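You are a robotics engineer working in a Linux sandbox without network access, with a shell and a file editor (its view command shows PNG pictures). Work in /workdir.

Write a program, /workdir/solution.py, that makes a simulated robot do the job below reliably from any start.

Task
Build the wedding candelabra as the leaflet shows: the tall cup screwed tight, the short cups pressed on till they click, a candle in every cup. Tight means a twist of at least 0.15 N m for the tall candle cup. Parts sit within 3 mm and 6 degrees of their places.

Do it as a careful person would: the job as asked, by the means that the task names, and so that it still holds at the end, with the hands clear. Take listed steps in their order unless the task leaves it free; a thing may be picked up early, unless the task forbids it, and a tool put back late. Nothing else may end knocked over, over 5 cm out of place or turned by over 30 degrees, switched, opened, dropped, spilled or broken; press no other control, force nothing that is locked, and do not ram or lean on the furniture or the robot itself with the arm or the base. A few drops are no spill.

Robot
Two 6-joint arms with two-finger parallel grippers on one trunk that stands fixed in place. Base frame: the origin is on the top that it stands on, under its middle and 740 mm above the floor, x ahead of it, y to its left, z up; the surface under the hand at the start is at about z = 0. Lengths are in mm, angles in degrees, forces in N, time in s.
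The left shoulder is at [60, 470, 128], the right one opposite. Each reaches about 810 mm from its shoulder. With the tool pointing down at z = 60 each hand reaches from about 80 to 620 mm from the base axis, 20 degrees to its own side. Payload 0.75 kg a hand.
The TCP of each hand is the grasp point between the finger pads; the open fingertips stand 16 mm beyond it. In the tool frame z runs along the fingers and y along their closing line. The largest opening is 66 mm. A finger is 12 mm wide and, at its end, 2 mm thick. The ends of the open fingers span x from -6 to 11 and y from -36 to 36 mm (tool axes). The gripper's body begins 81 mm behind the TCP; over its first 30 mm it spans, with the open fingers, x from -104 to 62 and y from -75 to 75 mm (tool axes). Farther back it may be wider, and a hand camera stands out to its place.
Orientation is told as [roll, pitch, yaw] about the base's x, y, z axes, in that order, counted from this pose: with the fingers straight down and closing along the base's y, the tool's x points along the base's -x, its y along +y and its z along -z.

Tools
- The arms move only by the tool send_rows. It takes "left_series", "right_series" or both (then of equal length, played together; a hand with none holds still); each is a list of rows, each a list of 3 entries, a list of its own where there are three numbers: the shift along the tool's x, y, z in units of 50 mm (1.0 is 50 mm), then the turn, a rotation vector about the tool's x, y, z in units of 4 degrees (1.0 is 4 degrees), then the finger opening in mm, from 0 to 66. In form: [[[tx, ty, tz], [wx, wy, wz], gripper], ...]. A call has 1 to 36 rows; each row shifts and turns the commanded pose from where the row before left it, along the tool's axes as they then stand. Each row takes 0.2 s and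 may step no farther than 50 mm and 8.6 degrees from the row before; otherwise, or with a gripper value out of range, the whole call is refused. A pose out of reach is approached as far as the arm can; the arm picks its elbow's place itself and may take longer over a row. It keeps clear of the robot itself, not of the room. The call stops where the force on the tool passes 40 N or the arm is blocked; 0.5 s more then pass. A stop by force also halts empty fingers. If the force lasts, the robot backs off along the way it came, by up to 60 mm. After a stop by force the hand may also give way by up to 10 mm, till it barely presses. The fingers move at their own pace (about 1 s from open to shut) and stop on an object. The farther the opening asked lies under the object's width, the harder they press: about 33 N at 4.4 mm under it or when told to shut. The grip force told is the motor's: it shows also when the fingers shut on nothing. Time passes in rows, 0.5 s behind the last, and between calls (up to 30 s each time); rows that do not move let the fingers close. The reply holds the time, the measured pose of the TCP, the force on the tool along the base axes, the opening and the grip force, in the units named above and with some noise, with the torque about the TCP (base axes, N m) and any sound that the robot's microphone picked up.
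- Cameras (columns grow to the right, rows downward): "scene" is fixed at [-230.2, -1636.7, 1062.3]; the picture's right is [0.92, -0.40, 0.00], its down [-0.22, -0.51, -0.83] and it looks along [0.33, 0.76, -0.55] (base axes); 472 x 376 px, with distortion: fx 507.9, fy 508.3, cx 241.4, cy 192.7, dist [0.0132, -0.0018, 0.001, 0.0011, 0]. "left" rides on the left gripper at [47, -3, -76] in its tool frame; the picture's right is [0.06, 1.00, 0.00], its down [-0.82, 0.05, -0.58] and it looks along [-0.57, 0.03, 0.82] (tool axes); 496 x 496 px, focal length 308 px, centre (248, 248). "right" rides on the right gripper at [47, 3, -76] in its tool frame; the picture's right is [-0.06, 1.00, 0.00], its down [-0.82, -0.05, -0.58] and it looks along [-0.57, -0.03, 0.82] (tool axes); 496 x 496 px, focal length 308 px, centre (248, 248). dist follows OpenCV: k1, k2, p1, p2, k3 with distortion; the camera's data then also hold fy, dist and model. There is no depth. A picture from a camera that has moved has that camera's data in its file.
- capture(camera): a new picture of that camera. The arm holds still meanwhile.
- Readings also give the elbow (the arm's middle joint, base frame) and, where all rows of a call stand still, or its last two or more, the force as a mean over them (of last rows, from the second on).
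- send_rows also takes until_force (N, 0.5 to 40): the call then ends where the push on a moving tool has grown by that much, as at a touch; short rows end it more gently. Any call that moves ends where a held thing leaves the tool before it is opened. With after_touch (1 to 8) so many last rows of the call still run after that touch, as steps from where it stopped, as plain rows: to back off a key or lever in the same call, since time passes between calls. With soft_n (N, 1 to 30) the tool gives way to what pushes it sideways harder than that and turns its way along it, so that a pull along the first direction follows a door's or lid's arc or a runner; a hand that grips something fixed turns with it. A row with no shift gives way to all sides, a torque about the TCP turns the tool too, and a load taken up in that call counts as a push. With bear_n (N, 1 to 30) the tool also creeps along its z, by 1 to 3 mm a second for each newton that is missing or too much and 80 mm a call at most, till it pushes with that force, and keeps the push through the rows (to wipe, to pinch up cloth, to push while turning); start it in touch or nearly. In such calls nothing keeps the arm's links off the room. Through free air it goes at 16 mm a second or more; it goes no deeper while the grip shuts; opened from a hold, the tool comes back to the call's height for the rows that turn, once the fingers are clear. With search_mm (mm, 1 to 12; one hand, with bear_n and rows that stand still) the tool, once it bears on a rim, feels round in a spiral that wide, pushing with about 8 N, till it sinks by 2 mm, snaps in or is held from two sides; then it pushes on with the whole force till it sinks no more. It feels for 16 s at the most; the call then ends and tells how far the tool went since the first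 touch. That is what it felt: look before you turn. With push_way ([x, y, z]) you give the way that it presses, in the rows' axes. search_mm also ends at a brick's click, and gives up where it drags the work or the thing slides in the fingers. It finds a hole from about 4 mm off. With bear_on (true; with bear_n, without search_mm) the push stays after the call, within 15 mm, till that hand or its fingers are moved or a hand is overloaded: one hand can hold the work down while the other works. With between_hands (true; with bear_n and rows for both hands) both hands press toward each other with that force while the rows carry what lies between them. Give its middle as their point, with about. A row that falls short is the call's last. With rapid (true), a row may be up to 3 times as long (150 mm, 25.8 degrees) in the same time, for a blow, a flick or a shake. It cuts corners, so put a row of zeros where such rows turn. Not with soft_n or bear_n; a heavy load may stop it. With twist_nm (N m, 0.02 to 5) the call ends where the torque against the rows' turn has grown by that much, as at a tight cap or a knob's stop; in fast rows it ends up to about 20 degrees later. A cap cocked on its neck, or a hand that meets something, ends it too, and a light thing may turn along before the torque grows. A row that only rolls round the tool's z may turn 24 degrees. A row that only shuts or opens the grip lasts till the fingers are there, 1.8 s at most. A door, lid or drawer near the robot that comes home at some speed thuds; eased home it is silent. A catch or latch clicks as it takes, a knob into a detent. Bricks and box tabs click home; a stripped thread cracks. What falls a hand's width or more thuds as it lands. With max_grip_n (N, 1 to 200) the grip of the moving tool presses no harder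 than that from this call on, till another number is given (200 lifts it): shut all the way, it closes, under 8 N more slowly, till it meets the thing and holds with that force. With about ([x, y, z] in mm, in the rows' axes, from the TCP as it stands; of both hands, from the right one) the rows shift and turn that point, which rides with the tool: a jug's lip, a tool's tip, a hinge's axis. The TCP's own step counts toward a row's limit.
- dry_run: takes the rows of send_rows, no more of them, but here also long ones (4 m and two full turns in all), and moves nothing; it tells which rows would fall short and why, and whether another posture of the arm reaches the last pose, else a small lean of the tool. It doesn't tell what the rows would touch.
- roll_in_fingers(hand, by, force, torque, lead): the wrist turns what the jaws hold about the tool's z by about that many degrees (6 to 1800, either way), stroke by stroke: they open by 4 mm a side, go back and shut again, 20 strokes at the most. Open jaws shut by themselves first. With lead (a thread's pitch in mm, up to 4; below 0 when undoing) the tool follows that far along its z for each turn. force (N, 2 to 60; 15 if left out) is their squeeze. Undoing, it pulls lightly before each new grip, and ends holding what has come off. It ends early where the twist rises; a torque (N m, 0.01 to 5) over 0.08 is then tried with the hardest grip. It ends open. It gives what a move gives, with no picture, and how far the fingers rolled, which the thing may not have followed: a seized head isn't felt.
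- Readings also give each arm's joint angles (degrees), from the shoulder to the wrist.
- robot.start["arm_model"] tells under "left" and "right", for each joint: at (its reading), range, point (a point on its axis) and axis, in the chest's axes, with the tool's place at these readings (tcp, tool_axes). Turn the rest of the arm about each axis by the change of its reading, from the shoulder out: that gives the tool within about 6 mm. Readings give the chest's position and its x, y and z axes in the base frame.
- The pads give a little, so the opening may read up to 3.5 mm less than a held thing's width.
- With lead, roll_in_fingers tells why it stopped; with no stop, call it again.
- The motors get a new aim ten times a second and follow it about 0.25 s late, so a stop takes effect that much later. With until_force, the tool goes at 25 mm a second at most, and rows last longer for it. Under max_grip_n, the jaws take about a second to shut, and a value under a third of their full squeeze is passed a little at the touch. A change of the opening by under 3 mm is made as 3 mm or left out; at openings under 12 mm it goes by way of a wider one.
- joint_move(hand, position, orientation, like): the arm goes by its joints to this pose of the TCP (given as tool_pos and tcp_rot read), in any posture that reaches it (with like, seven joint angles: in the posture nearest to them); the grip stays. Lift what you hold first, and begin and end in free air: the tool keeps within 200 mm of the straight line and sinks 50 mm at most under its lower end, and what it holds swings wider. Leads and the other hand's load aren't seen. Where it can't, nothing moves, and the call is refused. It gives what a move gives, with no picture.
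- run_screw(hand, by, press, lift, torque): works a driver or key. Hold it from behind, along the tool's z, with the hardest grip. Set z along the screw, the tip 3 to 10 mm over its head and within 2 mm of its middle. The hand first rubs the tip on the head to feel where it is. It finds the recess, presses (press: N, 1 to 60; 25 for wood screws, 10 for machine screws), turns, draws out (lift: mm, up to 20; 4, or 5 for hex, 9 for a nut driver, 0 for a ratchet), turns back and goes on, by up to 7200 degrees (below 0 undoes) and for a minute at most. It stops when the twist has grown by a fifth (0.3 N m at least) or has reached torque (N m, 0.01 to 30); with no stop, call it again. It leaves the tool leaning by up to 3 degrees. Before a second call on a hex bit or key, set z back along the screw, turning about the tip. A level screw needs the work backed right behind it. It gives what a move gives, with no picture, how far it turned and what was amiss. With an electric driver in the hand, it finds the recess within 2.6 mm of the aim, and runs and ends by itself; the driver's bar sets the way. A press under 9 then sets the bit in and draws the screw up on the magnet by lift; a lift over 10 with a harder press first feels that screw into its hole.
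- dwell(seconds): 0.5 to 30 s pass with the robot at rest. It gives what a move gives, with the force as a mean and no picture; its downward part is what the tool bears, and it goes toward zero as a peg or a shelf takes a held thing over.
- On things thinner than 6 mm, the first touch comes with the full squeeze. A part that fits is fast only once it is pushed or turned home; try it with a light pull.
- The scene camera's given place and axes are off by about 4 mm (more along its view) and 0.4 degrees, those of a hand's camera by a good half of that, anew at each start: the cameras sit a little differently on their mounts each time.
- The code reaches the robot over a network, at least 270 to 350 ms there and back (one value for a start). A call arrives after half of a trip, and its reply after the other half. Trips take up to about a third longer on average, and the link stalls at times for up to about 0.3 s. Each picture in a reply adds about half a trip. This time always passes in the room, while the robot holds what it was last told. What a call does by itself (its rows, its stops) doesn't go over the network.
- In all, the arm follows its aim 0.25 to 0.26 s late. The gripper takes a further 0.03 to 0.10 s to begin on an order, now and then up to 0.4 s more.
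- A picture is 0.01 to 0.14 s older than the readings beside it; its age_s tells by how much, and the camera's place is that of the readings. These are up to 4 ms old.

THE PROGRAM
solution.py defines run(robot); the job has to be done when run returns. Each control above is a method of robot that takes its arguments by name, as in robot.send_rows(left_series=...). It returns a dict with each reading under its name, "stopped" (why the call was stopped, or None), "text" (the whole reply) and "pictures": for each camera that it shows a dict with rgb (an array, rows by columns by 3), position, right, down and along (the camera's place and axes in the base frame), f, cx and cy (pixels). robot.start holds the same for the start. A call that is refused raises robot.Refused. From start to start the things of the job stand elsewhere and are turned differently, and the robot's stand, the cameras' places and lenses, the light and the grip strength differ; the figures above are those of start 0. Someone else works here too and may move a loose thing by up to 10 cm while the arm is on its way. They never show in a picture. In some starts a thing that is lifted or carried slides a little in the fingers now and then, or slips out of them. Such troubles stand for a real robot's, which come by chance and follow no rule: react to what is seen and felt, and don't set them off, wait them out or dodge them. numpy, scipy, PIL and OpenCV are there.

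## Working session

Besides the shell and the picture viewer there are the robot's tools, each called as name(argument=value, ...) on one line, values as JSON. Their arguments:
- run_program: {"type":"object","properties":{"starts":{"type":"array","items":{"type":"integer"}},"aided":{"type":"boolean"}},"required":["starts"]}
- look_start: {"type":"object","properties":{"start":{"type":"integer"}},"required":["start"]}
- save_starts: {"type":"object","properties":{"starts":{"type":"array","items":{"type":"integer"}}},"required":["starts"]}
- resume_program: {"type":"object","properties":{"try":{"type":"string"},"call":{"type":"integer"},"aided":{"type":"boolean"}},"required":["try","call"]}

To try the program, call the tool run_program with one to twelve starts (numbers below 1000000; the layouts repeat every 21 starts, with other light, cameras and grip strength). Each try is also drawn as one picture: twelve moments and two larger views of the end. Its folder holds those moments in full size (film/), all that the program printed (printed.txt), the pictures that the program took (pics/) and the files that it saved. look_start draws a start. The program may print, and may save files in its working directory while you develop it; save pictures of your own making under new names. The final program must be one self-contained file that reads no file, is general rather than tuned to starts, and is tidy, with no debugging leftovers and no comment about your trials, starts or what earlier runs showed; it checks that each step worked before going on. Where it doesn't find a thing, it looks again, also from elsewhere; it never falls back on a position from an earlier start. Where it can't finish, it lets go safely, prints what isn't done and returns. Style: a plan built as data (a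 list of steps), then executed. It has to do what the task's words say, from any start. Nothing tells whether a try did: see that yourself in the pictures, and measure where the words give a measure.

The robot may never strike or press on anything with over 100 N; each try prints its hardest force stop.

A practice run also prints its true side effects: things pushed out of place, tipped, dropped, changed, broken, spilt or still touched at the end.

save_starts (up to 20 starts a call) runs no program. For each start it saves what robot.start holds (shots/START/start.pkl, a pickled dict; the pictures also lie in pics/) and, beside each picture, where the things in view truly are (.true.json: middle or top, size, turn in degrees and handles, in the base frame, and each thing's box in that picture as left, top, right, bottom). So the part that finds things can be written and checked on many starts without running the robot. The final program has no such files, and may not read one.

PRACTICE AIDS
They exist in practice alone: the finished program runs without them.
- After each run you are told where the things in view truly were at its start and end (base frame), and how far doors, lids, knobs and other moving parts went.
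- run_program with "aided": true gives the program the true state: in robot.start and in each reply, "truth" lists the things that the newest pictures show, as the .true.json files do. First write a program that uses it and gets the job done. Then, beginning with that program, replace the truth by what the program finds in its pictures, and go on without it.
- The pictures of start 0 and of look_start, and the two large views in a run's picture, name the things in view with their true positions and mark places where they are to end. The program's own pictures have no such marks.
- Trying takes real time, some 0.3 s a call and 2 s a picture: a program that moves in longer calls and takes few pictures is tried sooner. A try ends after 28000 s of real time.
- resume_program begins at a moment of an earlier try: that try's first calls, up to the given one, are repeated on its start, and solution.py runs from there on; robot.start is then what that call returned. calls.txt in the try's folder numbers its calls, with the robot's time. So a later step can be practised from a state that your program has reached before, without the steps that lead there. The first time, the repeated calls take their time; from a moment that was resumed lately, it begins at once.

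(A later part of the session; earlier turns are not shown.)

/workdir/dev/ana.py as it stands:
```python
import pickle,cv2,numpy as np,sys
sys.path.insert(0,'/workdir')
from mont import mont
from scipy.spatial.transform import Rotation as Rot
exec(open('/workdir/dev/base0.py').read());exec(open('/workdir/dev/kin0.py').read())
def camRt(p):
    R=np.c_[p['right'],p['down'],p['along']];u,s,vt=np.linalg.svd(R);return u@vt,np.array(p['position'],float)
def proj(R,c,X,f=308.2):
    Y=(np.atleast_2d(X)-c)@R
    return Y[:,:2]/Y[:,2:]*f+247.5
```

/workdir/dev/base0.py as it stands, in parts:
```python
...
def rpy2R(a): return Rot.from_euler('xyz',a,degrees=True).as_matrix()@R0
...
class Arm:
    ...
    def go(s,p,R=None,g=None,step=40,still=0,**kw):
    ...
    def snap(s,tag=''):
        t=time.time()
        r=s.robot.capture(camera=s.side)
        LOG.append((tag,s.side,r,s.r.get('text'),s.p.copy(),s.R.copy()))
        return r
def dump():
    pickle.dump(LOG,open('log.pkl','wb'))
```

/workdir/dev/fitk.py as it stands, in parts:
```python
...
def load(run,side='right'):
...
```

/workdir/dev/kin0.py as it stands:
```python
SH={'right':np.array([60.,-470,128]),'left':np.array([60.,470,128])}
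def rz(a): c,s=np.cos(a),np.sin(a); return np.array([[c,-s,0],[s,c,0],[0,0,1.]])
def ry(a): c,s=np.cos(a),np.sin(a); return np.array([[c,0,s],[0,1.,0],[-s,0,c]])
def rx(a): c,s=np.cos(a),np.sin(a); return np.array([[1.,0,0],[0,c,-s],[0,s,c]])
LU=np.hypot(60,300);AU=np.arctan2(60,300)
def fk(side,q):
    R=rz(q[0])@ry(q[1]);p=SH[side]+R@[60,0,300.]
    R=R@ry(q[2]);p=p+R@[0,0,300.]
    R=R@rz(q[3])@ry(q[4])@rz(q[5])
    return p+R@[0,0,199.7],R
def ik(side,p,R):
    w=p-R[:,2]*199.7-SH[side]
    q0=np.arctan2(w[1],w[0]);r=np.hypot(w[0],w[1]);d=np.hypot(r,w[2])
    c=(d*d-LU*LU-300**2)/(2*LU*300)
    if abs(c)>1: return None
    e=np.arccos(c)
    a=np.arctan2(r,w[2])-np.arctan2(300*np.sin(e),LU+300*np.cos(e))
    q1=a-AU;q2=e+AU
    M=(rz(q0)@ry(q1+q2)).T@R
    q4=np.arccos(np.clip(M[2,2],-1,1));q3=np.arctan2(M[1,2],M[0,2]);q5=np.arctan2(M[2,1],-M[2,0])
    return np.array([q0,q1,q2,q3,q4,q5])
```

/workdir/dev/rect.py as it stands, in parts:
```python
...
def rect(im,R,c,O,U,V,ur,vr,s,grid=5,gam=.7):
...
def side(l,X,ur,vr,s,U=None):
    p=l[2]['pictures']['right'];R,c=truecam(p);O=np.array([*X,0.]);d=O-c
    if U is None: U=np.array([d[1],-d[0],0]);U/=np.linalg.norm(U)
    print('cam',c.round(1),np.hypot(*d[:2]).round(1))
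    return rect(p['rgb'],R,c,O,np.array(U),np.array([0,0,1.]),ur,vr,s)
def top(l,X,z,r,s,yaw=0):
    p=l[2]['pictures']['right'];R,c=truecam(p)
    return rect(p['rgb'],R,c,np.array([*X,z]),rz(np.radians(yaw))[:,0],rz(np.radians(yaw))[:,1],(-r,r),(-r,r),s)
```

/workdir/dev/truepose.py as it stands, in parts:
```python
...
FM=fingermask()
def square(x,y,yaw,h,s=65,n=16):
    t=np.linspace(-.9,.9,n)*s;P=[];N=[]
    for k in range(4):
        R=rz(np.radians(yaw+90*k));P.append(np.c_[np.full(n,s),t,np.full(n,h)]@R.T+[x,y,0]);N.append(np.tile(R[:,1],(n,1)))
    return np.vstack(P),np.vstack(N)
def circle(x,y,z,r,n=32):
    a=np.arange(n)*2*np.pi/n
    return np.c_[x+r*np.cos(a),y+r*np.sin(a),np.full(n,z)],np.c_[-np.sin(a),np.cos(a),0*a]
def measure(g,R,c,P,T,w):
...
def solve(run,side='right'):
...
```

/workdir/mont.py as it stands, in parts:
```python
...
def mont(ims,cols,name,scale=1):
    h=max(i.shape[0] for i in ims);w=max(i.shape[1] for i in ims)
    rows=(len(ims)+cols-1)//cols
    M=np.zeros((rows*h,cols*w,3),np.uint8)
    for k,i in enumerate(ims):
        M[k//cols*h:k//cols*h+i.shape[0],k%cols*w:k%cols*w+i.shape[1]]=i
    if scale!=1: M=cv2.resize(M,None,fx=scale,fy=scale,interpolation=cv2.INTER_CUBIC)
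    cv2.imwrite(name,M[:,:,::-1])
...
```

View /workdir/view/a.png

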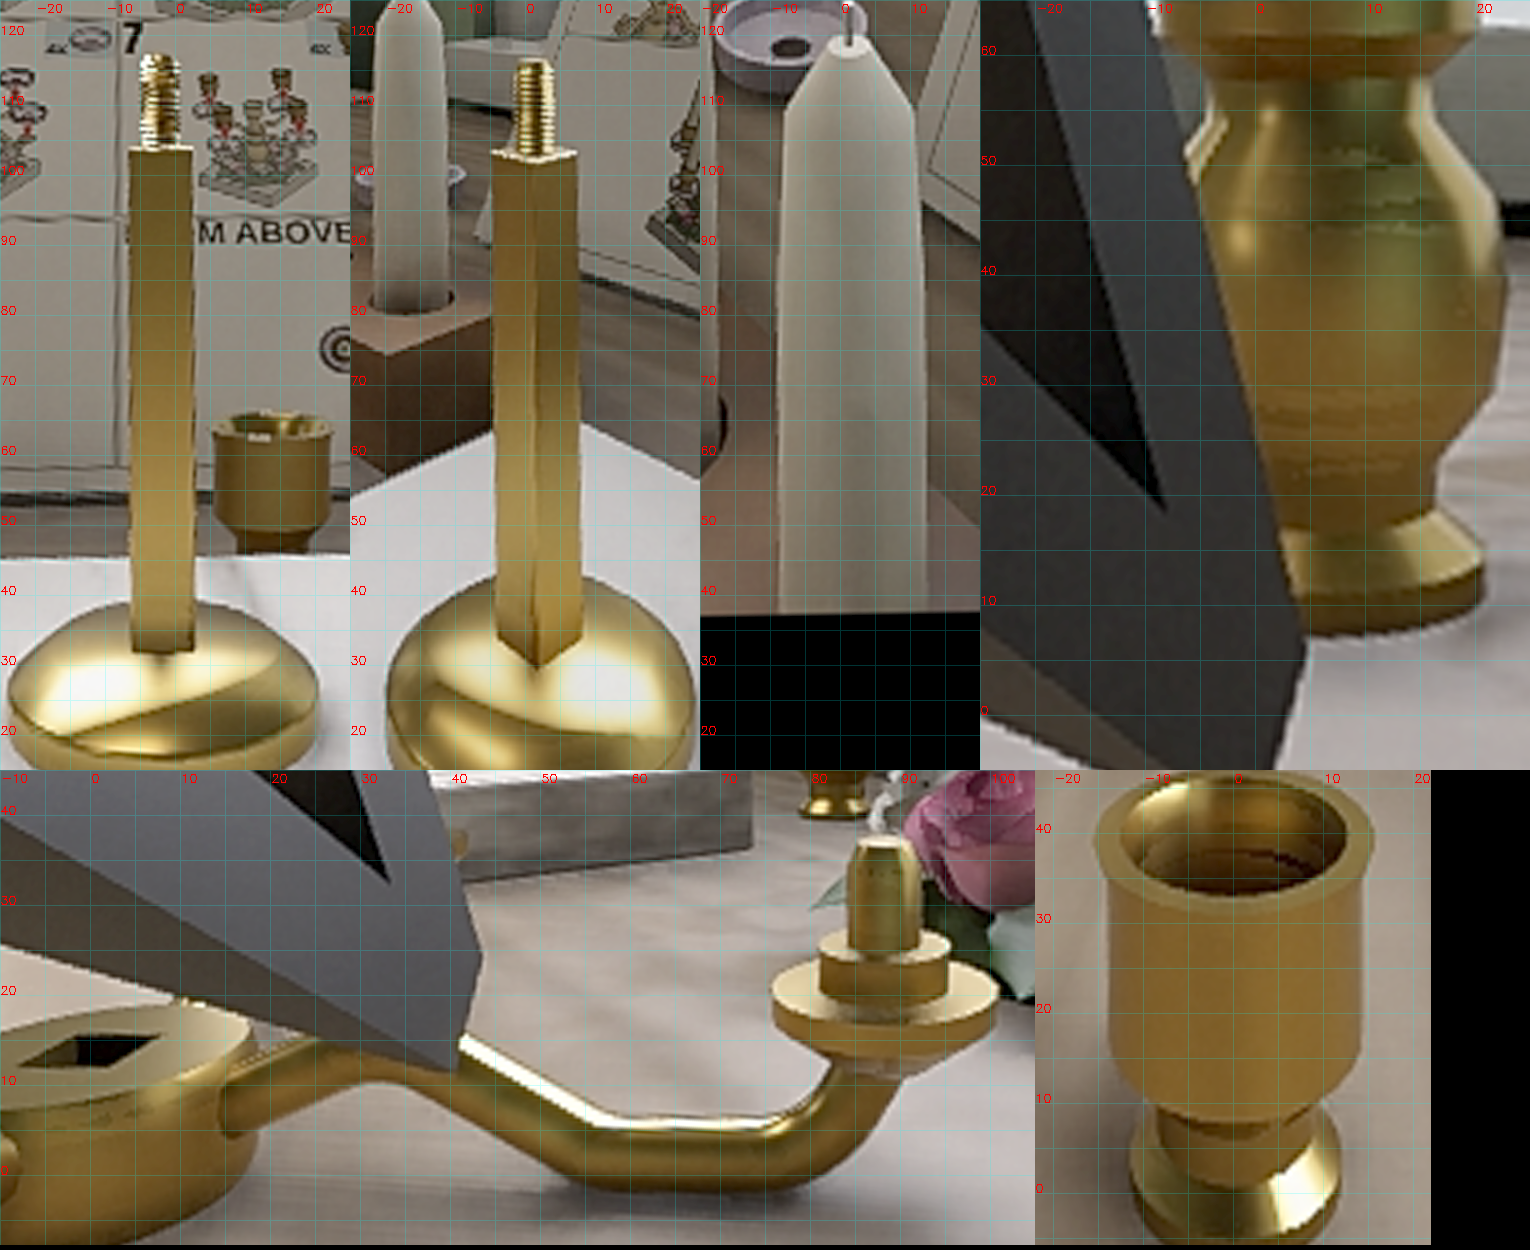

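```bash
cd /workdir; python3 - <<'E'
exec(open('dev/rect.py').read())
L=pickle.load(open('runs/006_start4/log.pkl','rb'))
a=[top(L[6],(276,-319),14,22,10,-33),top(L[0],(360,-130),104,22,10),top(L[13],(209,-90),3,31.4,7),top(L[15],(136,-29),39,22,10)]
def crop(k,x,y,r,s):
    im=L[k][2]['pictures'][L[k][1]]['rgb'][::-1,::-1];return np.uint8(255*(cv2.resize(im[y-r:y+r,x-r:x+r],None,fx=s,fy=s,interpolation=cv2.INTER_CUBIC)/255)**.6)
b=[crop(29,280,150,88,2.5),crop(28,280,150,88,2.5),crop(30,250,203,36,6),crop(36,258,197,36,6)]
c=[top(L[3],(455,-315),12,73,3),top(L[3],(455,-315),34,73,3),side(L[4],(455,-315),(-73,73),(-30,70),3),side(L[14],(209,-90),(-31,31),(-20,30),7)]
mont(a+b+c,4,'view/a.png')
E
```

```text
cam [ 263.7 -278.4   97.3] 194.8
cam [ 158.  -222.9  107. ] 142.4
```

View /workdir/view/a.png

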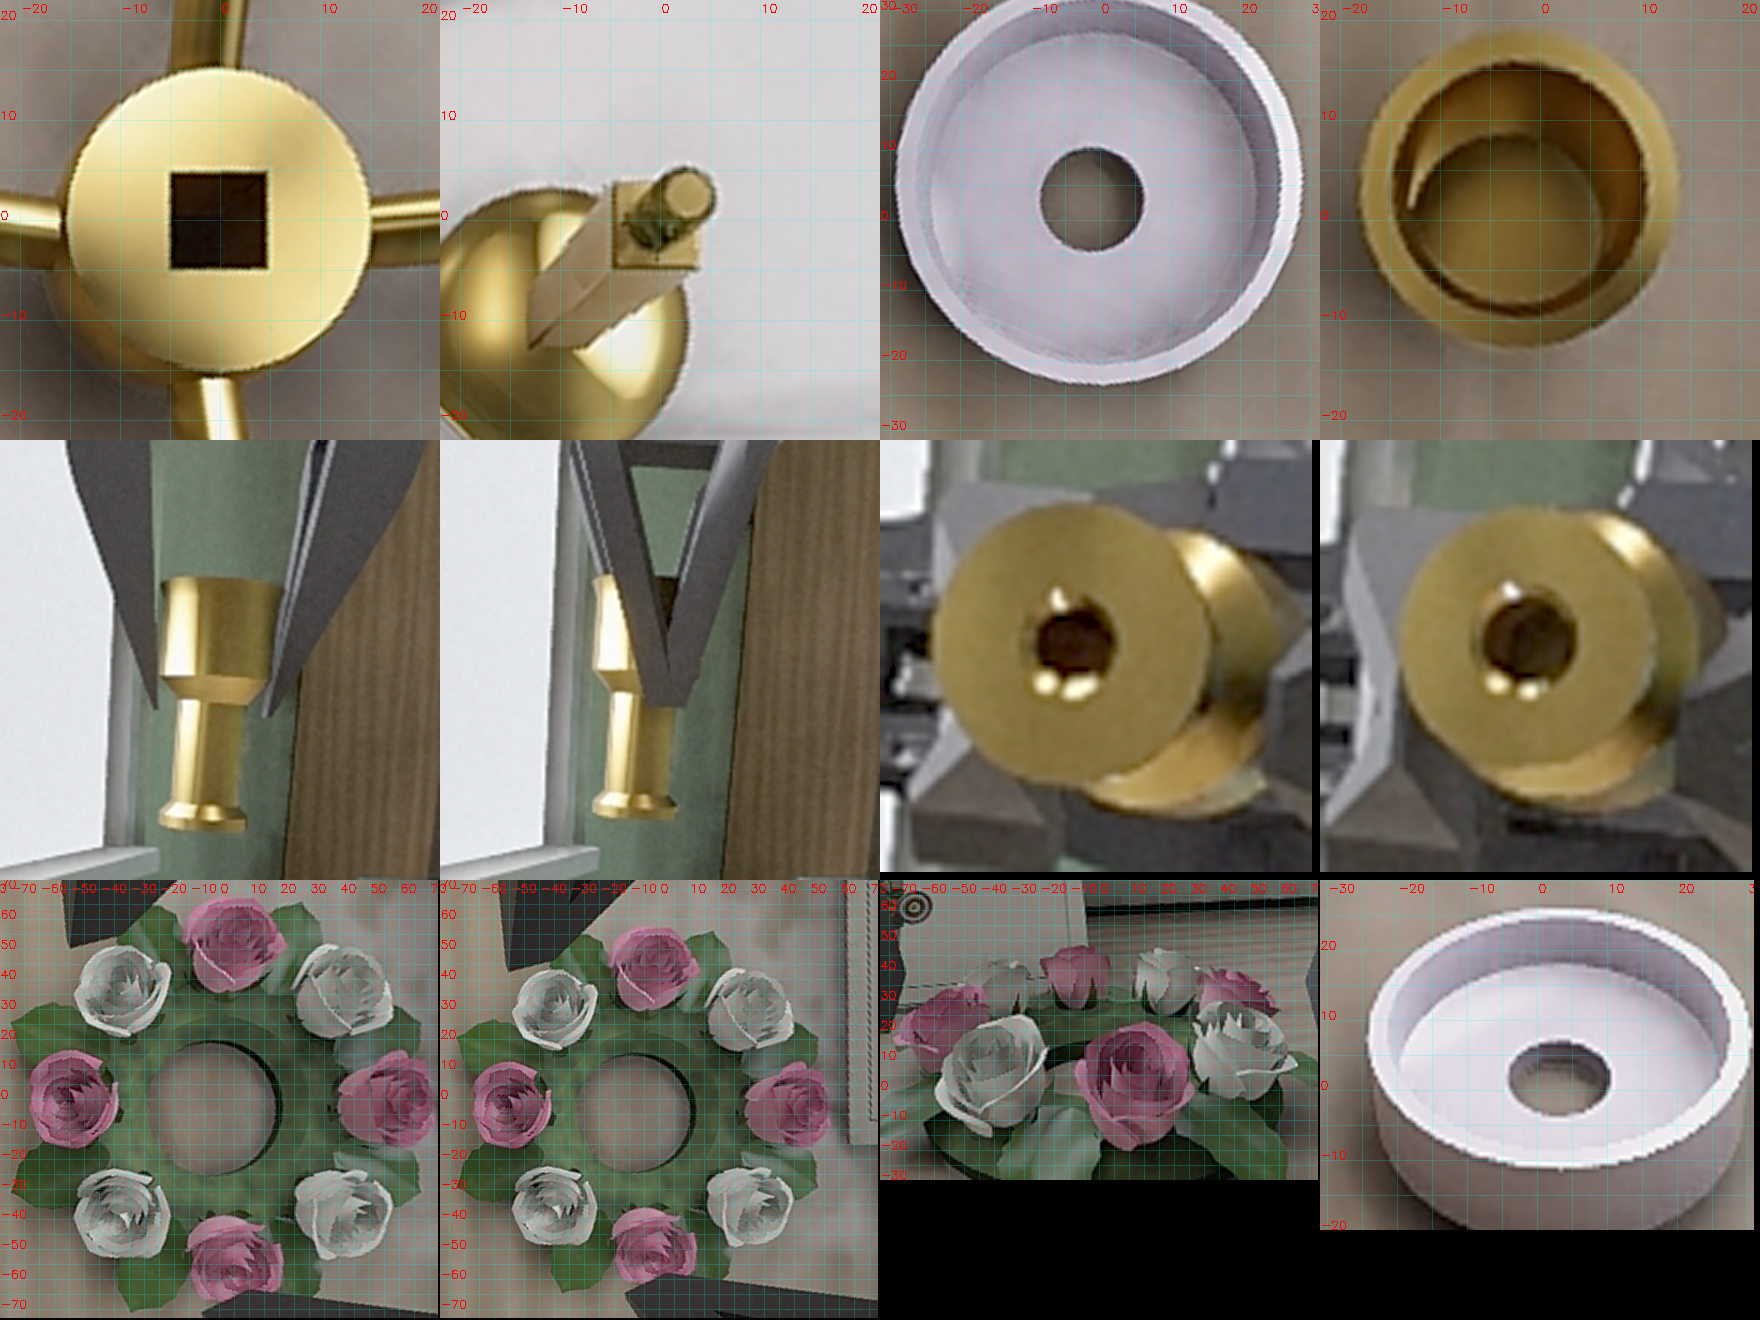

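```bash
cd /workdir
cat > dev/exp2.py <<'E'
def tool(yaw,tilt=0,roll=0): return rz(np.radians(yaw))@rpy2R([roll,-tilt,0])
def run(robot):
    T=robot.start['truth'];arms={s:Arm(robot,s) for s in('right','left')}
    marks=[t for t in T if t['name'] in('drip dish','marble plinth')];marks+=[t for t in T if t['name']=='marble plinth']*3
    tall=np.array([t['centre'][:2] for t in T if t['name'] in('dinner candle','marble plinth')]+[[0,0]])
    rng=np.random.default_rng(int(T[0]['centre'][0]))
    arms['left'].go([300,470,300])
    for side,N in(('right',70),('left',35)):
        a=arms[side];a.go([a.p[0],a.p[1],240]);C=[]
        for _ in range(30000):
            P=np.array(marks[rng.integers(len(marks))]['centre']);P[2]=15
            az=np.degrees(np.arctan2(*(P-SH[side])[1::-1]))
            R=tool(az+rng.uniform(-110,110),rng.uniform(-20,45),rng.uniform(-20,20))
            al=R@np.array([-0.57,-0.03,0.82]);dn=R@np.array([-0.82,-0.05,-0.58]);rt=R@np.array([-.06,1,0])
            d=al+dn*rng.uniform(-.6,-.1)+rt*rng.uniform(-.15,.15);d/=np.linalg.norm(d)
            p=P-d*rng.uniform(150,380)-R@[47,3,-76.];q=ik(side,p,R)
            if q is None or p[2]<90 or p[0]>480 or p[0]<140 or p[2]>280: continue
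            if p[2]<175 and (np.linalg.norm(tall-p[:2],axis=1).min()<150 or p[1]>tall[:,1].max()-60 or side=='left'): continue
            if ik(side,[p[0],p[1],max(190,p[2])],R) is None: continue
            qd=np.degrees(q)
            if qd[2]<28 or qd[2]>150 or qd[4]>120 or qd[4]<25 or abs(qd[5])>150 or abs(qd[3])>70: continue
            C.append((p,R,qd))
            if len(C)==N: break
        cur=np.degrees(ik(side,a.p,a.R))
        while C:
            p,R,cur=C.pop(int(np.argmin([np.abs((c[2]-cur)*[2,1,1,1,1,.5]).sum() for c in C])))
            if a.p[2]<190: a.go([a.p[0],a.p[1],190])
            if p[2]<190: a.go([p[0],p[1],190],R)
            a.go(p,R,still=6);a.snap('cal')
        a.go([a.p[0],a.p[1],max(a.p[2],220)]);a.go(SH[side]+[280,0,150],tool(0))
        a.go(SH[side]+[330,0,230],tool(0,70))
        for g in (66,45,25,10): a.go(a.p,g=g,still=6);a.snap('fingers')
        a.go(SH[side]+[280,0,150],tool(0),g=66)
    dump()
E
cat dev/base0.py dev/kin0.py dev/exp2.py > solution.py
```

```text
(no output)
```

run_program(starts=[2,4,17], aided=true)

```text
start 2: the program ran to its end; ended at 540 s after 307 calls; force stops 0; side effects: none; picture: runs/007_start2/film.png
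truly, at the start (base frame, mm): marble plinth middle [361.0, -117.0, 58.0], turned -91.0 degrees; rose ring middle [447.0, -305.0, 19.0], turned -90.0 degrees; candelabra column middle [420.0, -439.0, 28.0], turned 94.0 degrees; candelabra crosspiece middle [234.0, -333.0, 18.0], turned -14.0 degrees; drip dish middle [143.0, -21.0, 7.0], turned -138.0 degrees; drip dish middle [162.0, 118.0, 7.0], turned -74.0 degrees; drip dish middle [230.0, -125.0, 7.0], turned -10.0 degrees; drip dish middle [358.0, 191.0, 7.0], turned -90.0 degrees; dinner candle middle [476.0, -3.0, 63.0], turned -90.0 degrees; dinner candle middle [476.0, 47.0, 63.0], turned -90.0 degrees; dinner candle middle [476.0, 97.0, 63.0], turned -90.0 degrees; dinner candle middle [475.0, 147.0, 63.0], turned -90.0 degrees; dinner candle middle [475.0, 197.0, 63.0], turned -90.0 degrees; tall candle cup middle [338.0, -531.0, 30.0], turned 150.0 degrees; short candle cup middle [215.0, -53.0, 20.0], turned -179.0 degrees; short candle cup middle [489.0, -147.0, 20.0], turned -26.0 degrees
truly, at the end (base frame, mm): marble plinth middle [361.0, -117.0, 58.0], turned -91.0 degrees; rose ring middle [447.0, -305.0, 19.0], turned -90.0 degrees; candelabra column middle [420.0, -439.0, 28.0], turned 94.0 degrees; candelabra crosspiece middle [234.0, -333.0, 18.0], turned -14.0 degrees; drip dish middle [143.0, -21.0, 7.0], turned -138.0 degrees; drip dish middle [162.0, 118.0, 7.0], turned -74.0 degrees; drip dish middle [230.0, -125.0, 7.0], turned -10.0 degrees; drip dish middle [358.0, 191.0, 7.0], turned -90.0 degrees; dinner candle middle [476.0, -3.0, 63.0], turned -90.0 degrees; dinner candle middle [476.0, 47.0, 63.0], turned -90.0 degrees; dinner candle middle [476.0, 97.0, 63.0], turned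 -90.0 degrees; dinner candle middle [475.0, 147.0, 63.0], turned -90.0 degrees; dinner candle middle [475.0, 197.0, 63.0], turned -90.0 degrees; tall candle cup middle [338.0, -531.0, 30.0], turned 150.0 degrees; short candle cup middle [215.0, -53.0, 20.0], turned -179.0 degrees; short candle cup middle [489.0, -147.0, 20.0], turned -26.0 degrees

start 4: the program ran to its end; ended at 541 s after 308 calls; force stops 0; side effects: none; picture: runs/007_start4/film.png
truly, at the start (base frame, mm): marble plinth middle [360.0, -130.0, 58.0], turned -90.0 degrees; rose ring middle [455.0, -315.0, 19.0], turned -90.0 degrees; candelabra column middle [397.0, -509.0, 28.0], turned -35.0 degrees; candelabra crosspiece middle [276.0, -319.0, 18.0], turned -33.0 degrees; drip dish middle [324.0, -1.0, 7.0], turned 52.0 degrees; drip dish middle [209.0, -90.0, 7.0], turned -21.0 degrees; drip dish middle [558.0, 169.0, 7.0], turned 0.0 degrees; drip dish middle [144.0, 127.0, 7.0], turned 85.0 degrees; dinner candle middle [431.0, -3.0, 63.0], turned -88.0 degrees; dinner candle middle [430.0, 47.0, 63.0], turned -88.0 degrees; dinner candle middle [428.0, 97.0, 63.0], turned -88.0 degrees; dinner candle middle [427.0, 147.0, 63.0], turned -88.0 degrees; dinner candle middle [425.0, 197.0, 63.0], turned -88.0 degrees; tall candle cup middle [193.0, -541.0, 30.0], turned 100.0 degrees; short candle cup middle [136.0, -29.0, 20.0], turned 95.0 degrees; short candle cup middle [474.0, -158.0, 20.0], turned -59.0 degrees
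truly, at the end (base frame, mm): marble plinth middle [360.0, -130.0, 58.0], turned -90.0 degrees; rose ring middle [455.0, -315.0, 19.0], turned -90.0 degrees; candelabra column middle [397.0, -509.0, 28.0], turned -35.0 degrees; candelabra crosspiece middle [276.0, -319.0, 18.0], turned -33.0 degrees; drip dish middle [324.0, -1.0, 7.0], turned 52.0 degrees; drip dish middle [209.0, -90.0, 7.0], turned -21.0 degrees; drip dish middle [558.0, 169.0, 7.0], turned 0.0 degrees; drip dish middle [144.0, 127.0, 7.0], turned 85.0 degrees; dinner candle middle [431.0, -3.0, 63.0], turned -88.0 degrees; dinner candle middle [430.0, 47.0, 63.0], turned -88.0 degrees; dinner candle middle [428.0, 97.0, 63.0], turned -88.0 degrees; dinner candle middle [427.0, 147.0, 63.0], turned -88.0 degrees; dinner candle middle [425.0, 197.0, 63.0], turned -88.0 degrees; tall candle cup middle [193.0, -541.0, 30.0], turned 100.0 degrees; short candle cup middle [136.0, -29.0, 20.0], turned 95.0 degrees; short candle cup middle [474.0, -158.0, 20.0], turned -59.0 degrees

start 17: the program ran to its end; ended at 517 s after 302 calls; force stops 0; side effects: none; picture: runs/007_start17/film.png
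truly, at the start (base frame, mm): marble plinth middle [378.0, -120.0, 58.0], turned -87.0 degrees; rose ring middle [445.0, -312.0, 19.0], turned -91.0 degrees; candelabra column middle [191.0, -476.0, 28.0], turned 98.0 degrees; candelabra crosspiece middle [235.0, -310.0, 18.0], turned -71.0 degrees; drip dish middle [239.0, 64.0, 7.0], turned -91.0 degrees; drip dish middle [56.0, 152.0, 7.0], turned 116.0 degrees; drip dish middle [317.0, 4.0, 7.0], turned 156.0 degrees; drip dish middle [336.0, 104.0, 7.0], turned 102.0 degrees; dinner candle middle [432.0, -5.0, 63.0], turned -86.0 degrees; dinner candle middle [428.0, 45.0, 63.0], turned -86.0 degrees; dinner candle middle [424.0, 95.0, 63.0], turned -86.0 degrees; dinner candle middle [420.0, 145.0, 63.0], turned -86.0 degrees; dinner candle middle [417.0, 195.0, 63.0], turned -86.0 degrees; tall candle cup middle [325.0, -518.0, 30.0], turned -113.0 degrees; short candle cup middle [131.0, 4.0, 20.0], turned 78.0 degrees; short candle cup middle [254.0, -82.0, 20.0], turned 127.0 degrees
truly, at the end (base frame, mm): marble plinth middle [378.0, -120.0, 58.0], turned -87.0 degrees; rose ring middle [445.0, -312.0, 19.0], turned -91.0 degrees; candelabra column middle [191.0, -476.0, 28.0], turned 98.0 degrees; candelabra crosspiece middle [235.0, -310.0, 18.0], turned -71.0 degrees; drip dish middle [239.0, 64.0, 7.0], turned -91.0 degrees; drip dish middle [56.0, 152.0, 7.0], turned 116.0 degrees; drip dish middle [317.0, 4.0, 7.0], turned 156.0 degrees; drip dish middle [336.0, 104.0, 7.0], turned 102.0 degrees; dinner candle middle [432.0, -5.0, 63.0], turned -86.0 degrees; dinner candle middle [428.0, 45.0, 63.0], turned -86.0 degrees; dinner candle middle [424.0, 95.0, 63.0], turned -86.0 degrees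; dinner candle middle [420.0, 145.0, 63.0], turned -86.0 degrees; dinner candle middle [417.0, 195.0, 63.0], turned -86.0 degrees; tall candle cup middle [325.0, -518.0, 30.0], turned -113.0 degrees; short candle cup middle [131.0, 4.0, 20.0], turned 78.0 degrees; short candle cup middle [254.0, -82.0, 20.0], turned 127.0 degrees
```

```bash
cd /workdir; cat > dev/glob.py <<'E'
exec(open('/workdir/dev/truepose.py').read().split("def solve")[0])
import re
np.set_printoptions(suppress=True,linewidth=220)
def get(t,k): return np.array(eval(re.search(k+r': (.*)',t).group(1)))
def mountnom(side):
    Rs=[];ts=[]
    for s in range(20):
        d=pickle.load(open(f'/workdir/shots/{s}/start.pkl','rb'));R,c=camRt(d['pictures'][side]);Rt=rpy2R(d[side+'_tcp_rot'])
        Rs.append(Rt.T@R);ts.append(Rt.T@(c-d[side+'_tool_pos']))
    return Rot.from_matrix(Rs).mean().as_matrix(),np.mean(ts,0),np.std(ts,0)
NOM={s:mountnom(s) for s in('right','left')}
def vr(ax,a):
    c,s=np.cos(a),np.sin(a);M=np.zeros((len(a),3,3));i,j=[(1,2),(2,0),(0,1)][ax]
    M[:,ax,ax]=1;M[:,i,i]=M[:,j,j]=c;M[:,j,i]=s;M[:,i,j]=-s;return M
def grav(q):
    R=ry(q[1]);e=R@[60,0,300.];R3=ry(q[1]+q[2]);f=R3[:,2];R4=R3@rz(q[3]);R5=R4@ry(q[4])@rz(q[5]);t=R5@[-10,0,90.]
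    z=np.array([0,0,1.]);w=f*300
    m2=(0.8*e/2+.8*(e+w/2)+1.0*(e+w+t))[0];m3=(.8*w/2+1.0*(w+t))[0]
    T=np.cross(t,-z)
    return np.array([0,m2,m3,T@f,T@R4[:,1],T@R5[:,2]])/1000
BL={'off':(6,3),'mt':(3,3),'mr':(3,.4),'base':(3,5),'tilt':(2,1),'len':(4,3),'grav':(6,10),'sgn':(6,1),'dir':(6,1),'lin':(6,1),'sin':(12,1),'f':(1,3),'k1':(1,.05),'lag':(6,1),'skew':(4,1),'cxy':(2,2)}
def cams(side,D,x):
    g=lambda k:x.get(k,np.zeros(BL[k][0]))
    Q=D['q'];s=g('sin')
    q=Q+np.radians(g('off')+g('grav')*D['g']+g('sgn')*np.tanh(D['g']/.01)+g('dir')*D['dir']+g('lin')*(Q-Q.mean(0))+s[:6]*np.sin(Q)+s[6:]*np.cos(Q)+g('lag')*D['lag'])
    l=g('len');sk=[rx(np.radians(a)) for a in g('skew')]
    R=Rot.from_rotvec(np.r_[g('tilt'),0],degrees=True).as_matrix()@vr(2,q[:,0])@sk[0]@vr(1,q[:,1]);p=SH[side]+g('base')+R@[60,l[3],300+l[0]]
    R=R@sk[1]@vr(1,q[:,2]);p=p+R@[0,0,300+l[1]]
    R=R@vr(2,q[:,3])@sk[2]@vr(1,q[:,4])@sk[3]@vr(2,q[:,5]);p=p+R@[0,0,199.7]
    return R@Rot.from_rotvec(g('mr'),degrees=True).as_matrix()@NOM[side][0],p+R@(NOM[side][1]+g('mt'))
def pr(R,c,X,x):
    Y=np.einsum('ni,nij->nj',X-c,R);u=Y[:,:2]/Y[:,2:]
    return u*(1+x.get('k1',[0])[0]*(u**2).sum(1)[:,None])*(308.2+x.get('f',[0])[0])+247.5+x.get('cxy',0)
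def gn(fun,x0,prior,n=6,sc=.4):
    x=x0.copy()
    for it in range(n):
        r=fun(x);J=np.array([(fun(x+e*1e-4)-r)/1e-4 for e in np.eye(len(x))]).T
        w=1/(1+(r/sc)**2)/sc**2/10
        H=J.T@(J*w[:,None])+np.diag(1/prior**2);x=x-np.linalg.solve(H,J.T@(w*r)+x/prior**2)
    return x,fun(x),np.sqrt(np.diag(np.linalg.inv(H)))
def prep(run,side):
    L=[l for l in pickle.load(open(run+'/log.pkl','rb')) if l[1]==side and l[0]=='cal']
    Rm,tm,_=NOM[side];Q=[]
    for l in L:
        R,c=camRt(l[2]['pictures'][side]);Rt=R@Rm.T;Q.append(ik(side,c-Rt@tm,Rt))
    Q=np.array(Q);D=dict(q=Q,g=np.array([grav(q) for q in Q]),dir=np.tanh(np.degrees(np.diff(Q,axis=0,prepend=Q[:1]))),lag=np.degrees([ik(side,l[4],l[5]) for l in L]-Q))
    th=L[0][2]['truth'];pl=[t for t in th if t['name']=='marble plinth'][0];dishes=np.array([t['centre'][:2] for t in th if t['name']=='drip dish'])
    R,c=cams(side,D,{});K=[];X=[];U=[];G=[]
    for k,l in enumerate(L):
        im=l[2]['pictures'][side]['rgb'].astype(np.float32);G.append(cv2.GaussianBlur(im[...,2],(0,0),.6))
        b=cv2.GaussianBlur(im,(0,0),1);m=np.uint8((b[...,2]>b[...,0]*.93)&(b[...,2]>np.percentile(b[...,2],99)*.55)&(FM==0));n,lab,st,ce=cv2.connectedComponentsWithStats(m)
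        for P,rad in [([*d,8],27) for d in dishes]+[([*pl['centre'][:2],20],73)]:
            u=proj(R[k],c[k],P)[0];dz=((P-c[k])@R[k])[2]
            if dz<50: continue
            A=np.pi*(rad*308/dz)**2
            for j in range(1,n):
                if np.linalg.norm(ce[j]-u)<35 and .45*A<st[j,4]<1.4*A: K.append(k);X.append(P);U.append(ce[j])
    K=np.array(K);X=np.array(X);U=np.array(U)
    x=np.zeros(9)
    for sc in(10,3):
        def f(v): o={'off':v[:6],'base':v[6:]};R,c=cams(side,D,o);return (pr(R[K],c[K],X,o)-U).ravel()
        x,r,_=gn(f,x,np.full(9,5.),sc=sc)
    S=dict(side=side,D=D,G=G,pl=pl,dishes=dishes,x={'off':x[:6],'base':x[6:]},shape=np.zeros(7+dishes.size))
    for w,keys in[(7,['off','mt','mr','base','grav']),(5,['off','mt','mr','base','grav','tilt','lin']),(3,['off','mt','mr','base','grav','tilt','lin','sgn']),(2.5,['off','mt','mr','base','grav','tilt','lin','sgn'])]:
        R,c=cams(side,D,S['x']);P,T=model(S,S['shape']);K=[];I=[];U=[];N=[]
        for k in range(len(L)):
            m,n,ok=measure(G[k],R[k],c[k],P,T,w);ok&=np.linalg.norm(P-c[k],axis=1)<480;i=np.nonzero(ok)[0];K+=[k]*len(i);I+=list(i);U+=list(m[i]);N+=list(n[i])
        S.update(K=np.array(K),I=np.array(I),U=np.array(U),N=np.array(N));S['x'],S['shape'],r=fit(S,keys,w/5,quiet=1)
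    del S['G'];return S
def model(S,s):
    pl=S['pl'];a=[square(pl['centre'][0]+s[4],pl['centre'][1]+s[5],pl['yaw']+s[6],22+s[0],65+s[1],8)]+[circle(*p,13+s[2],27+s[3],16) for p in S['dishes']+s[7:].reshape(-1,2)]
    return np.vstack([b[0] for b in a]),np.vstack([b[1] for b in a])
def fit(S,keys,sc=.4,quiet=0):
    def un(v):
        o={};i=0
        for k in keys: o[k]=v[i:i+BL[k][0]];i+=BL[k][0]
        return o,v[i:]
    def f(v):
        o,s=un(v);R,c=cams(S['side'],S['D'],o);P,_=model(S,s);K=S['K'];return ((pr(R[K],c[K],P[S['I']],o)-S['U'])*S['N']).sum(1)
    v=np.concatenate([S['x'].get(k,np.zeros(BL[k][0])) for k in keys]+[S['shape']]);prior=np.concatenate([[BL[k][1]]*BL[k][0] for k in keys]+[[1,.5,.05,.5],[.15]*(len(S['shape'])-4)])
    v,r,_=gn(f,v,prior,n=2,sc=2);v,r,sd=gn(f,v,prior,n=5,sc=sc);o,s=un(v)
    if not quiet: print('  med %.3f p90 %.2f'%(np.median(abs(r)),np.percentile(abs(r),90)),' '.join(f'{k}{o[k].round(2)}' for k in keys if k not in quiet_keys),s[:4].round(2))
    return o,s,r
quiet_keys=[]
if __name__=='__main__':
    print({k:(v[0].round(5).tolist(),v[1].round(2),v[2].round(2)) for k,v in NOM.items()})
    SS=[prep(f'runs/007_start{s}',side) for s in(2,4,17) for side in('right','left')];pickle.dump(SS,open('dev/SS.pkl','wb'))
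    quiet_keys=['off','mt','mr']
    for S in SS[::2]:
        print(S['side'],len(S['K']))
        b=['off','mt','mr']
        for ex in [[],['grav'],['grav','base'],['grav','base','tilt'],['grav','lin'],['grav','base','sgn'],['grav','base','dir'],['grav','base','lag'],['grav','base','f','k1','cxy'],['grav','base','len','skew']]: fit(S,b+ex)
E
mv dev/glob.py dev/gfit.py; time python3 dev/gfit.py
```

```text
{'right': ([[-0.06, -0.81669, -0.57395], [0.9982, -0.04892, -0.03474], [0.00029, -0.575, 0.81816]], array([ 46.97,   2.74, -76.39]), array([0.66, 0.59, 0.18])), 'left': ([[0.05979, -0.81657, -0.57414], [0.99821, 0.04913, 0.03408], [0.00039, -0.57515, 0.81805]], array([ 47.01,  -2.84, -75.66]), array([0.24, 0.24, 0.14]))}
right 3119
  med 0.239 p90 0.67  [ 0.59 -0.43 -0.01  0.18]
  med 0.224 p90 0.63 grav[ 0.    0.15 -0.66 -0.89  0.26  0.23] [ 0.75 -0.43 -0.    0.17]
  med 0.175 p90 0.45 grav[ 0.    0.08 -0.55 -0.91 -0.2   2.68] base[ 2.67 -1.39 -0.55] [ 0.95 -0.46 -0.    0.19]
  med 0.170 p90 0.44 grav[ 0.    0.04 -0.5   0.05  0.5   1.22] base[ 2.19 -1.6  -0.5 ] tilt[ 0.15 -0.21] [ 1.2  -0.43 -0.    0.18]
  med 0.224 p90 0.61 grav[ 0.    0.04 -1.23 -1.   -0.18 -2.91] lin[ 0.01 -0.12 -0.13  0.03 -0.12  0.02] [ 0.81 -0.45  0.    0.17]
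  med 0.175 p90 0.45 grav[ 0.    0.07 -0.54 -0.79 -0.22  0.09] base[ 2.67 -1.4  -0.57] sgn[ 0.    0.01  0.03 -0.01 -0.    0.08] [ 0.95 -0.46 -0.    0.19]
  med 0.173 p90 0.45 grav[ 0.    0.07 -0.49 -0.84 -0.37  0.94] base[ 2.69 -1.36 -0.57] dir[ 0.   -0.   -0.    0.01 -0.    0.01] [ 0.96 -0.46 -0.    0.19]
  med 0.172 p90 0.45 grav[ 0.    0.07 -0.57 -0.9  -0.18  2.9 ] base[ 2.64 -1.42 -0.66] lag[-0.02 -0.   -0.   -0.02 -0.01 -0.02] [ 0.97 -0.47 -0.    0.18]
  med 0.174 p90 0.45 grav[ 0.    0.08 -0.53 -1.06 -0.37  3.14] base[ 2.66 -1.39 -0.64] f[-0.29] k1[-0.] cxy[-0.2   0.12] [ 0.94 -0.46 -0.    0.19]
  med 0.164 p90 0.44 grav[ 0.   -0.01 -0.63 -1.05 -0.15  1.29] base[ 2.92 -0.99 -0.67] len[-0.48 -0.6   0.   -0.54] skew[-0.08  0.03 -0.01 -0.02] [ 0.96 -0.51 -0.    0.18]
right 3063
  med 0.631 p90 1.89  [ 0.27  0.15 -0.01  0.2 ]
  med 0.444 p90 1.36 grav[ 0.   -0.81 -1.88 -2.59  3.29 -1.96] [ 0.48  0.13 -0.01  0.21]
  med 0.210 p90 0.55 grav[ 0.   -0.07 -0.48  1.81  2.17 -2.05] base[ 6.04  1.41 -0.02] [ 1.38 -0.33 -0.    0.11]
  med 0.186 p90 0.48 grav[ 0.   -0.01 -0.48  0.6   1.21 -0.26] base[ 6.84  1.54 -0.39] tilt[-0.11  0.31] [ 0.99 -0.35 -0.    0.11]
  med 0.324 p90 1.10 grav[ 0.    0.56 -0.68  0.7   0.99  4.13] lin[-0.37 -0.63  0.08  0.16 -0.   -0.05] [ 0.82 -0.16 -0.01  0.13]
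  med 0.210 p90 0.54 grav[ 0.   -0.08 -0.44  2.34  2.24 -0.01] base[ 6.04  1.4  -0.  ] sgn[ 0.   -0.01  0.05 -0.02 -0.   -0.05] [ 1.39 -0.33 -0.    0.11]
  med 0.200 p90 0.54 grav[ 0.   -0.07 -0.44  1.89  2.07 -1.69] base[ 6.11  1.39 -0.04] dir[ 0.    0.   -0.    0.01 -0.   -0.02] [ 1.38 -0.33 -0.    0.11]
  med 0.197 p90 0.54 grav[ 0.   -0.09 -0.37  1.83  2.15 -1.71] base[6.03 1.38 0.43] lag[ 0.04 -0.01  0.01  0.05  0.01 -0.01] [ 1.36 -0.31 -0.    0.11]
  med 0.207 p90 0.54 grav[ 0.   -0.06 -0.45  1.57  1.91 -1.89] base[ 6.07  1.44 -0.12] f[-0.02] k1[0.] cxy[0.27 0.72] [ 1.37 -0.34 -0.    0.11]
  med 0.193 p90 0.49 grav[ 0.    0.05 -0.15  1.73  1.42 -1.39] base[ 5.79  0.88 -0.11] len[ 0.64  0.72  0.   -0.28] skew[-0.08 -0.   -0.04 -0.11] [ 1.46 -0.26 -0.    0.13]
right 3310
  med 0.351 p90 1.01  [ 2.64 -0.64 -0.   -0.01]
  med 0.260 p90 0.75 grav[ 0.    0.45 -0.75  2.69  0.5   3.07] [ 2.46 -0.55 -0.    0.02]
  med 0.176 p90 0.51 grav[ 0.    0.02 -0.53  0.96  1.27  0.51] base[-3.51 -1.09 -0.07] [ 2.02 -0.34 -0.01  0.12]
  med 0.163 p90 0.45 grav[ 0.    0.09 -0.36  0.38  0.5   2.74] base[-2.57 -1.32 -0.65] tilt[0.11 0.24] [ 1.51 -0.42 -0.    0.12]
  med 0.214 p90 0.61 grav[ 0.   -0.81 -0.44  1.11  0.5  -2.37] lin[ 0.21  0.64 -0.07 -0.09 -0.07  0.04] [ 2.3  -0.41 -0.    0.11]
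  med 0.176 p90 0.51 grav[ 0.    0.03 -0.55  0.9   1.33 -0.02] base[-3.5  -1.08 -0.07] sgn[ 0.   -0.02  0.01  0.   -0.    0.01] [ 2.01 -0.34 -0.01  0.12]
  med 0.179 p90 0.50 grav[ 0.    0.01 -0.63  1.13  1.45  0.24] base[-3.53 -1.11  0.03] dir[-0.    0.01  0.    0.01 -0.   -0.  ] [ 2.02 -0.33 -0.01  0.13]
  med 0.168 p90 0.50 grav[ 0.    0.06 -0.52  0.66  1.02  0.31] base[-3.42 -0.89 -0.14] lag[ 0.02  0.01  0.01  0.07 -0.01  0.01] [ 2.03 -0.32 -0.01  0.13]
  med 0.174 p90 0.50 grav[ 0.    0.04 -0.46  0.94  1.11 -0.4 ] base[-3.45 -1.06 -0.19] f[0.18] k1[-0.] cxy[0.21 1.09] [ 2.03 -0.35 -0.01  0.12]
  med 0.175 p90 0.49 grav[ 0.    0.02 -0.65  1.31  1.86  0.37] base[-3.53 -0.85 -0.01] len[-0.07 -0.24  0.   -0.06] skew[ 0.04 -0.03 -0.02 -0.06] [ 1.95 -0.34 -0.    0.12]
real	0m9.748s
user	0m18.011s
sys	0m0.336s
```

```bash
cd /workdir; python3 - <<'E'
exec(open('dev/gfit.py').read().split("if __name__")[0])
for s in range(0,20,2):
    d=pickle.load(open(f'/workdir/shots/{s}/start.pkl','rb'));o=[]
    for side in('right','left'):
        R,c=camRt(d['pictures'][side]);Rt=rpy2R(d[side+'_tcp_rot'])
        o+=[(Rt.T@(c-d[side+'_tool_pos'])).round(1),Rot.from_matrix(Rt.T@R@NOM[side][0].T).as_rotvec(degrees=True).round(2)]
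        q=np.radians(np.delete(d['arm_model'][side]['at'],2))*([1,1,1,1,1,1] if side=='right' else [-1,1,1,-1,1,-1]);o+=[(fk(side,q)[0]-d[side+'_tool_pos']).round(1)]
    print(s,*o)
SS=pickle.load(open('dev/SS.pkl','rb'))
for S in SS: 
    print(S['side'],len(S['K']),end='');fit(S,['off','mt','mr','base','tilt','grav'])
L=pickle.load(open('runs/007_start2/log.pkl','rb'))
mont([np.uint8(255*(l[2]['pictures'][l[1]]['rgb']/255)**.6) for l in L if l[0]=='fingers'][:4],4,'view/a.png')
E
```

```text
0 [ 47.6   3.  -76.1] [-0.05 -0.01 -0.05] [0.3 0.  0.1] [ 47.1  -2.6 -75.5] [-0.04 -0.02 -0.04] [ 0.4  0.1 -0.1]
2 [ 46.3   3.2 -76.4] [-0.03 -0.06  0.03] [ 0.1  0.6 -0.1] [ 46.5  -2.8 -75.7] [-0.06 -0.1   0.12] [ 0.2 -0.2  0. ]
4 [ 47.7   2.1 -76.7] [0.   0.07 0.07] [ 0.2  0.5 -0.1] [ 47.3  -2.8 -75.5] [0.01 0.09 0.06] [ 0.2 -0.3 -0.1]
6 [ 47.8   2.1 -76.5] [-0.05  0.02 -0.01] [0.5 0.4 0.1] [ 47.5  -2.7 -75.7] [-0.05 -0.03  0.02] [ 0.  -0.  -0.2]
8 [ 45.9   2.9 -76.5] [-0.06  0.07 -0.01] [ 0.3  0.6 -0. ] [ 46.8  -2.7 -75.7] [-0.1   0.08  0.  ] [-0.  -0.2 -0.2]
10 [ 47.6   3.6 -76.6] [-0.03  0.05 -0.05] [0.1 0.6 0. ] [ 47.   -2.5 -75.5] [0.   0.01 0.04] [ 0.2 -0.2 -0.1]
12 [ 47.8   3.  -76.1] [-0.01  0.03  0.03] [ 0.3  0.3 -0.2] [ 47.3  -2.6 -75.6] [ 0.01 -0.03  0.01] [ 0.  -0.1 -0. ]
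14 [ 46.1   2.3 -76.3] [ 0.07 -0.02 -0.06] [ 0.4  0.5 -0.1] [ 47.   -3.1 -75.8] [ 0.09 -0.04 -0.05] [ 0.  -0.2 -0. ]
16 [ 46.6   2.7 -76.5] [ 0.   -0.05  0.08] [ 0.2  0.4 -0. ] [ 47.1  -3.1 -75.6] [-0.02 -0.06  0.03] [-0.1 -0.2  0. ]
18 [ 46.5   2.1 -76.6] [0.07 0.01 0.05] [ 0.4 -0.   0. ] [ 47.3  -3.2 -75.7] [-0.02 -0.02 -0.01] [ 0.  -0.4  0. ]
right 3119  med 0.170 p90 0.44 off[-0.73  0.32  0.24  2.21  0.86 -1.41] mt[-0.53  1.01  1.17] mr[ 0.22 -0.13 -0.04] base[ 2.19 -1.6  -0.5 ] tilt[ 0.15 -0.21] grav[ 0.    0.04 -0.5   0.05  0.5   1.22] [ 1.2  -0.43 -0.    0.18]
left 1236  med 0.165 p90 0.43 off[-0.22 -0.59  0.23  0.47 -0.1   0.75] mt[ 2.17  1.43 -1.9 ] mr[ 0.05 -0.   -0.01] base[ 1.39 -1.14  0.03] tilt[0.27 0.28] grav[ 0.    0.11  0.31  0.2  -1.32 -1.72] [ 0.42 -0.18 -0.    0.37]
right 3063  med 0.186 p90 0.48 off[ 0.5  -0.41  0.55 -1.6   1.31 -1.93] mt[-1.58 -0.13  2.56] mr[ 0.    0.1  -0.03] base[ 6.84  1.54 -0.39] tilt[-0.11  0.31] grav[ 0.   -0.01 -0.48  0.6   1.21 -0.26] [ 0.99 -0.35 -0.    0.11]
left 1442  med 0.217 p90 0.55 off[-0.47  0.14  0.06  2.06  2.73 -3.18] mt[-0.88  0.64  4.44] mr[ 0.26 -0.27 -0.07] base[ 8.7  -2.79 -0.15] tilt[0.43 0.19] grav[ 0.   -0.19 -1.03 -0.77 -0.16 -2.95] [ 1.44 -0.21 -0.    0.21]
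right 3310  med 0.163 p90 0.45 off[-0.47 -0.31  0.03  1.31 -0.38 -1.1 ] mt[-2.45  0.26 -0.25] mr[ 0.03 -0.01 -0.03] base[-2.57 -1.32 -0.65] tilt[0.11 0.24] grav[ 0.    0.09 -0.36  0.38  0.5   2.74] [ 1.51 -0.42 -0.    0.12]
left 1649  med 0.169 p90 0.43 off[-0.04 -0.73  0.08 -0.12  0.84 -0.79] mt[-2.03  1.53  5.73] mr[-0.01 -0.11 -0.03] base[ 3.8  -0.48 -0.49] tilt[0.2  0.39] grav[ 0.    0.19 -0.01 -0.71 -0.38 -0.46] [ 0.58 -0.28 -0.    0.22]
```

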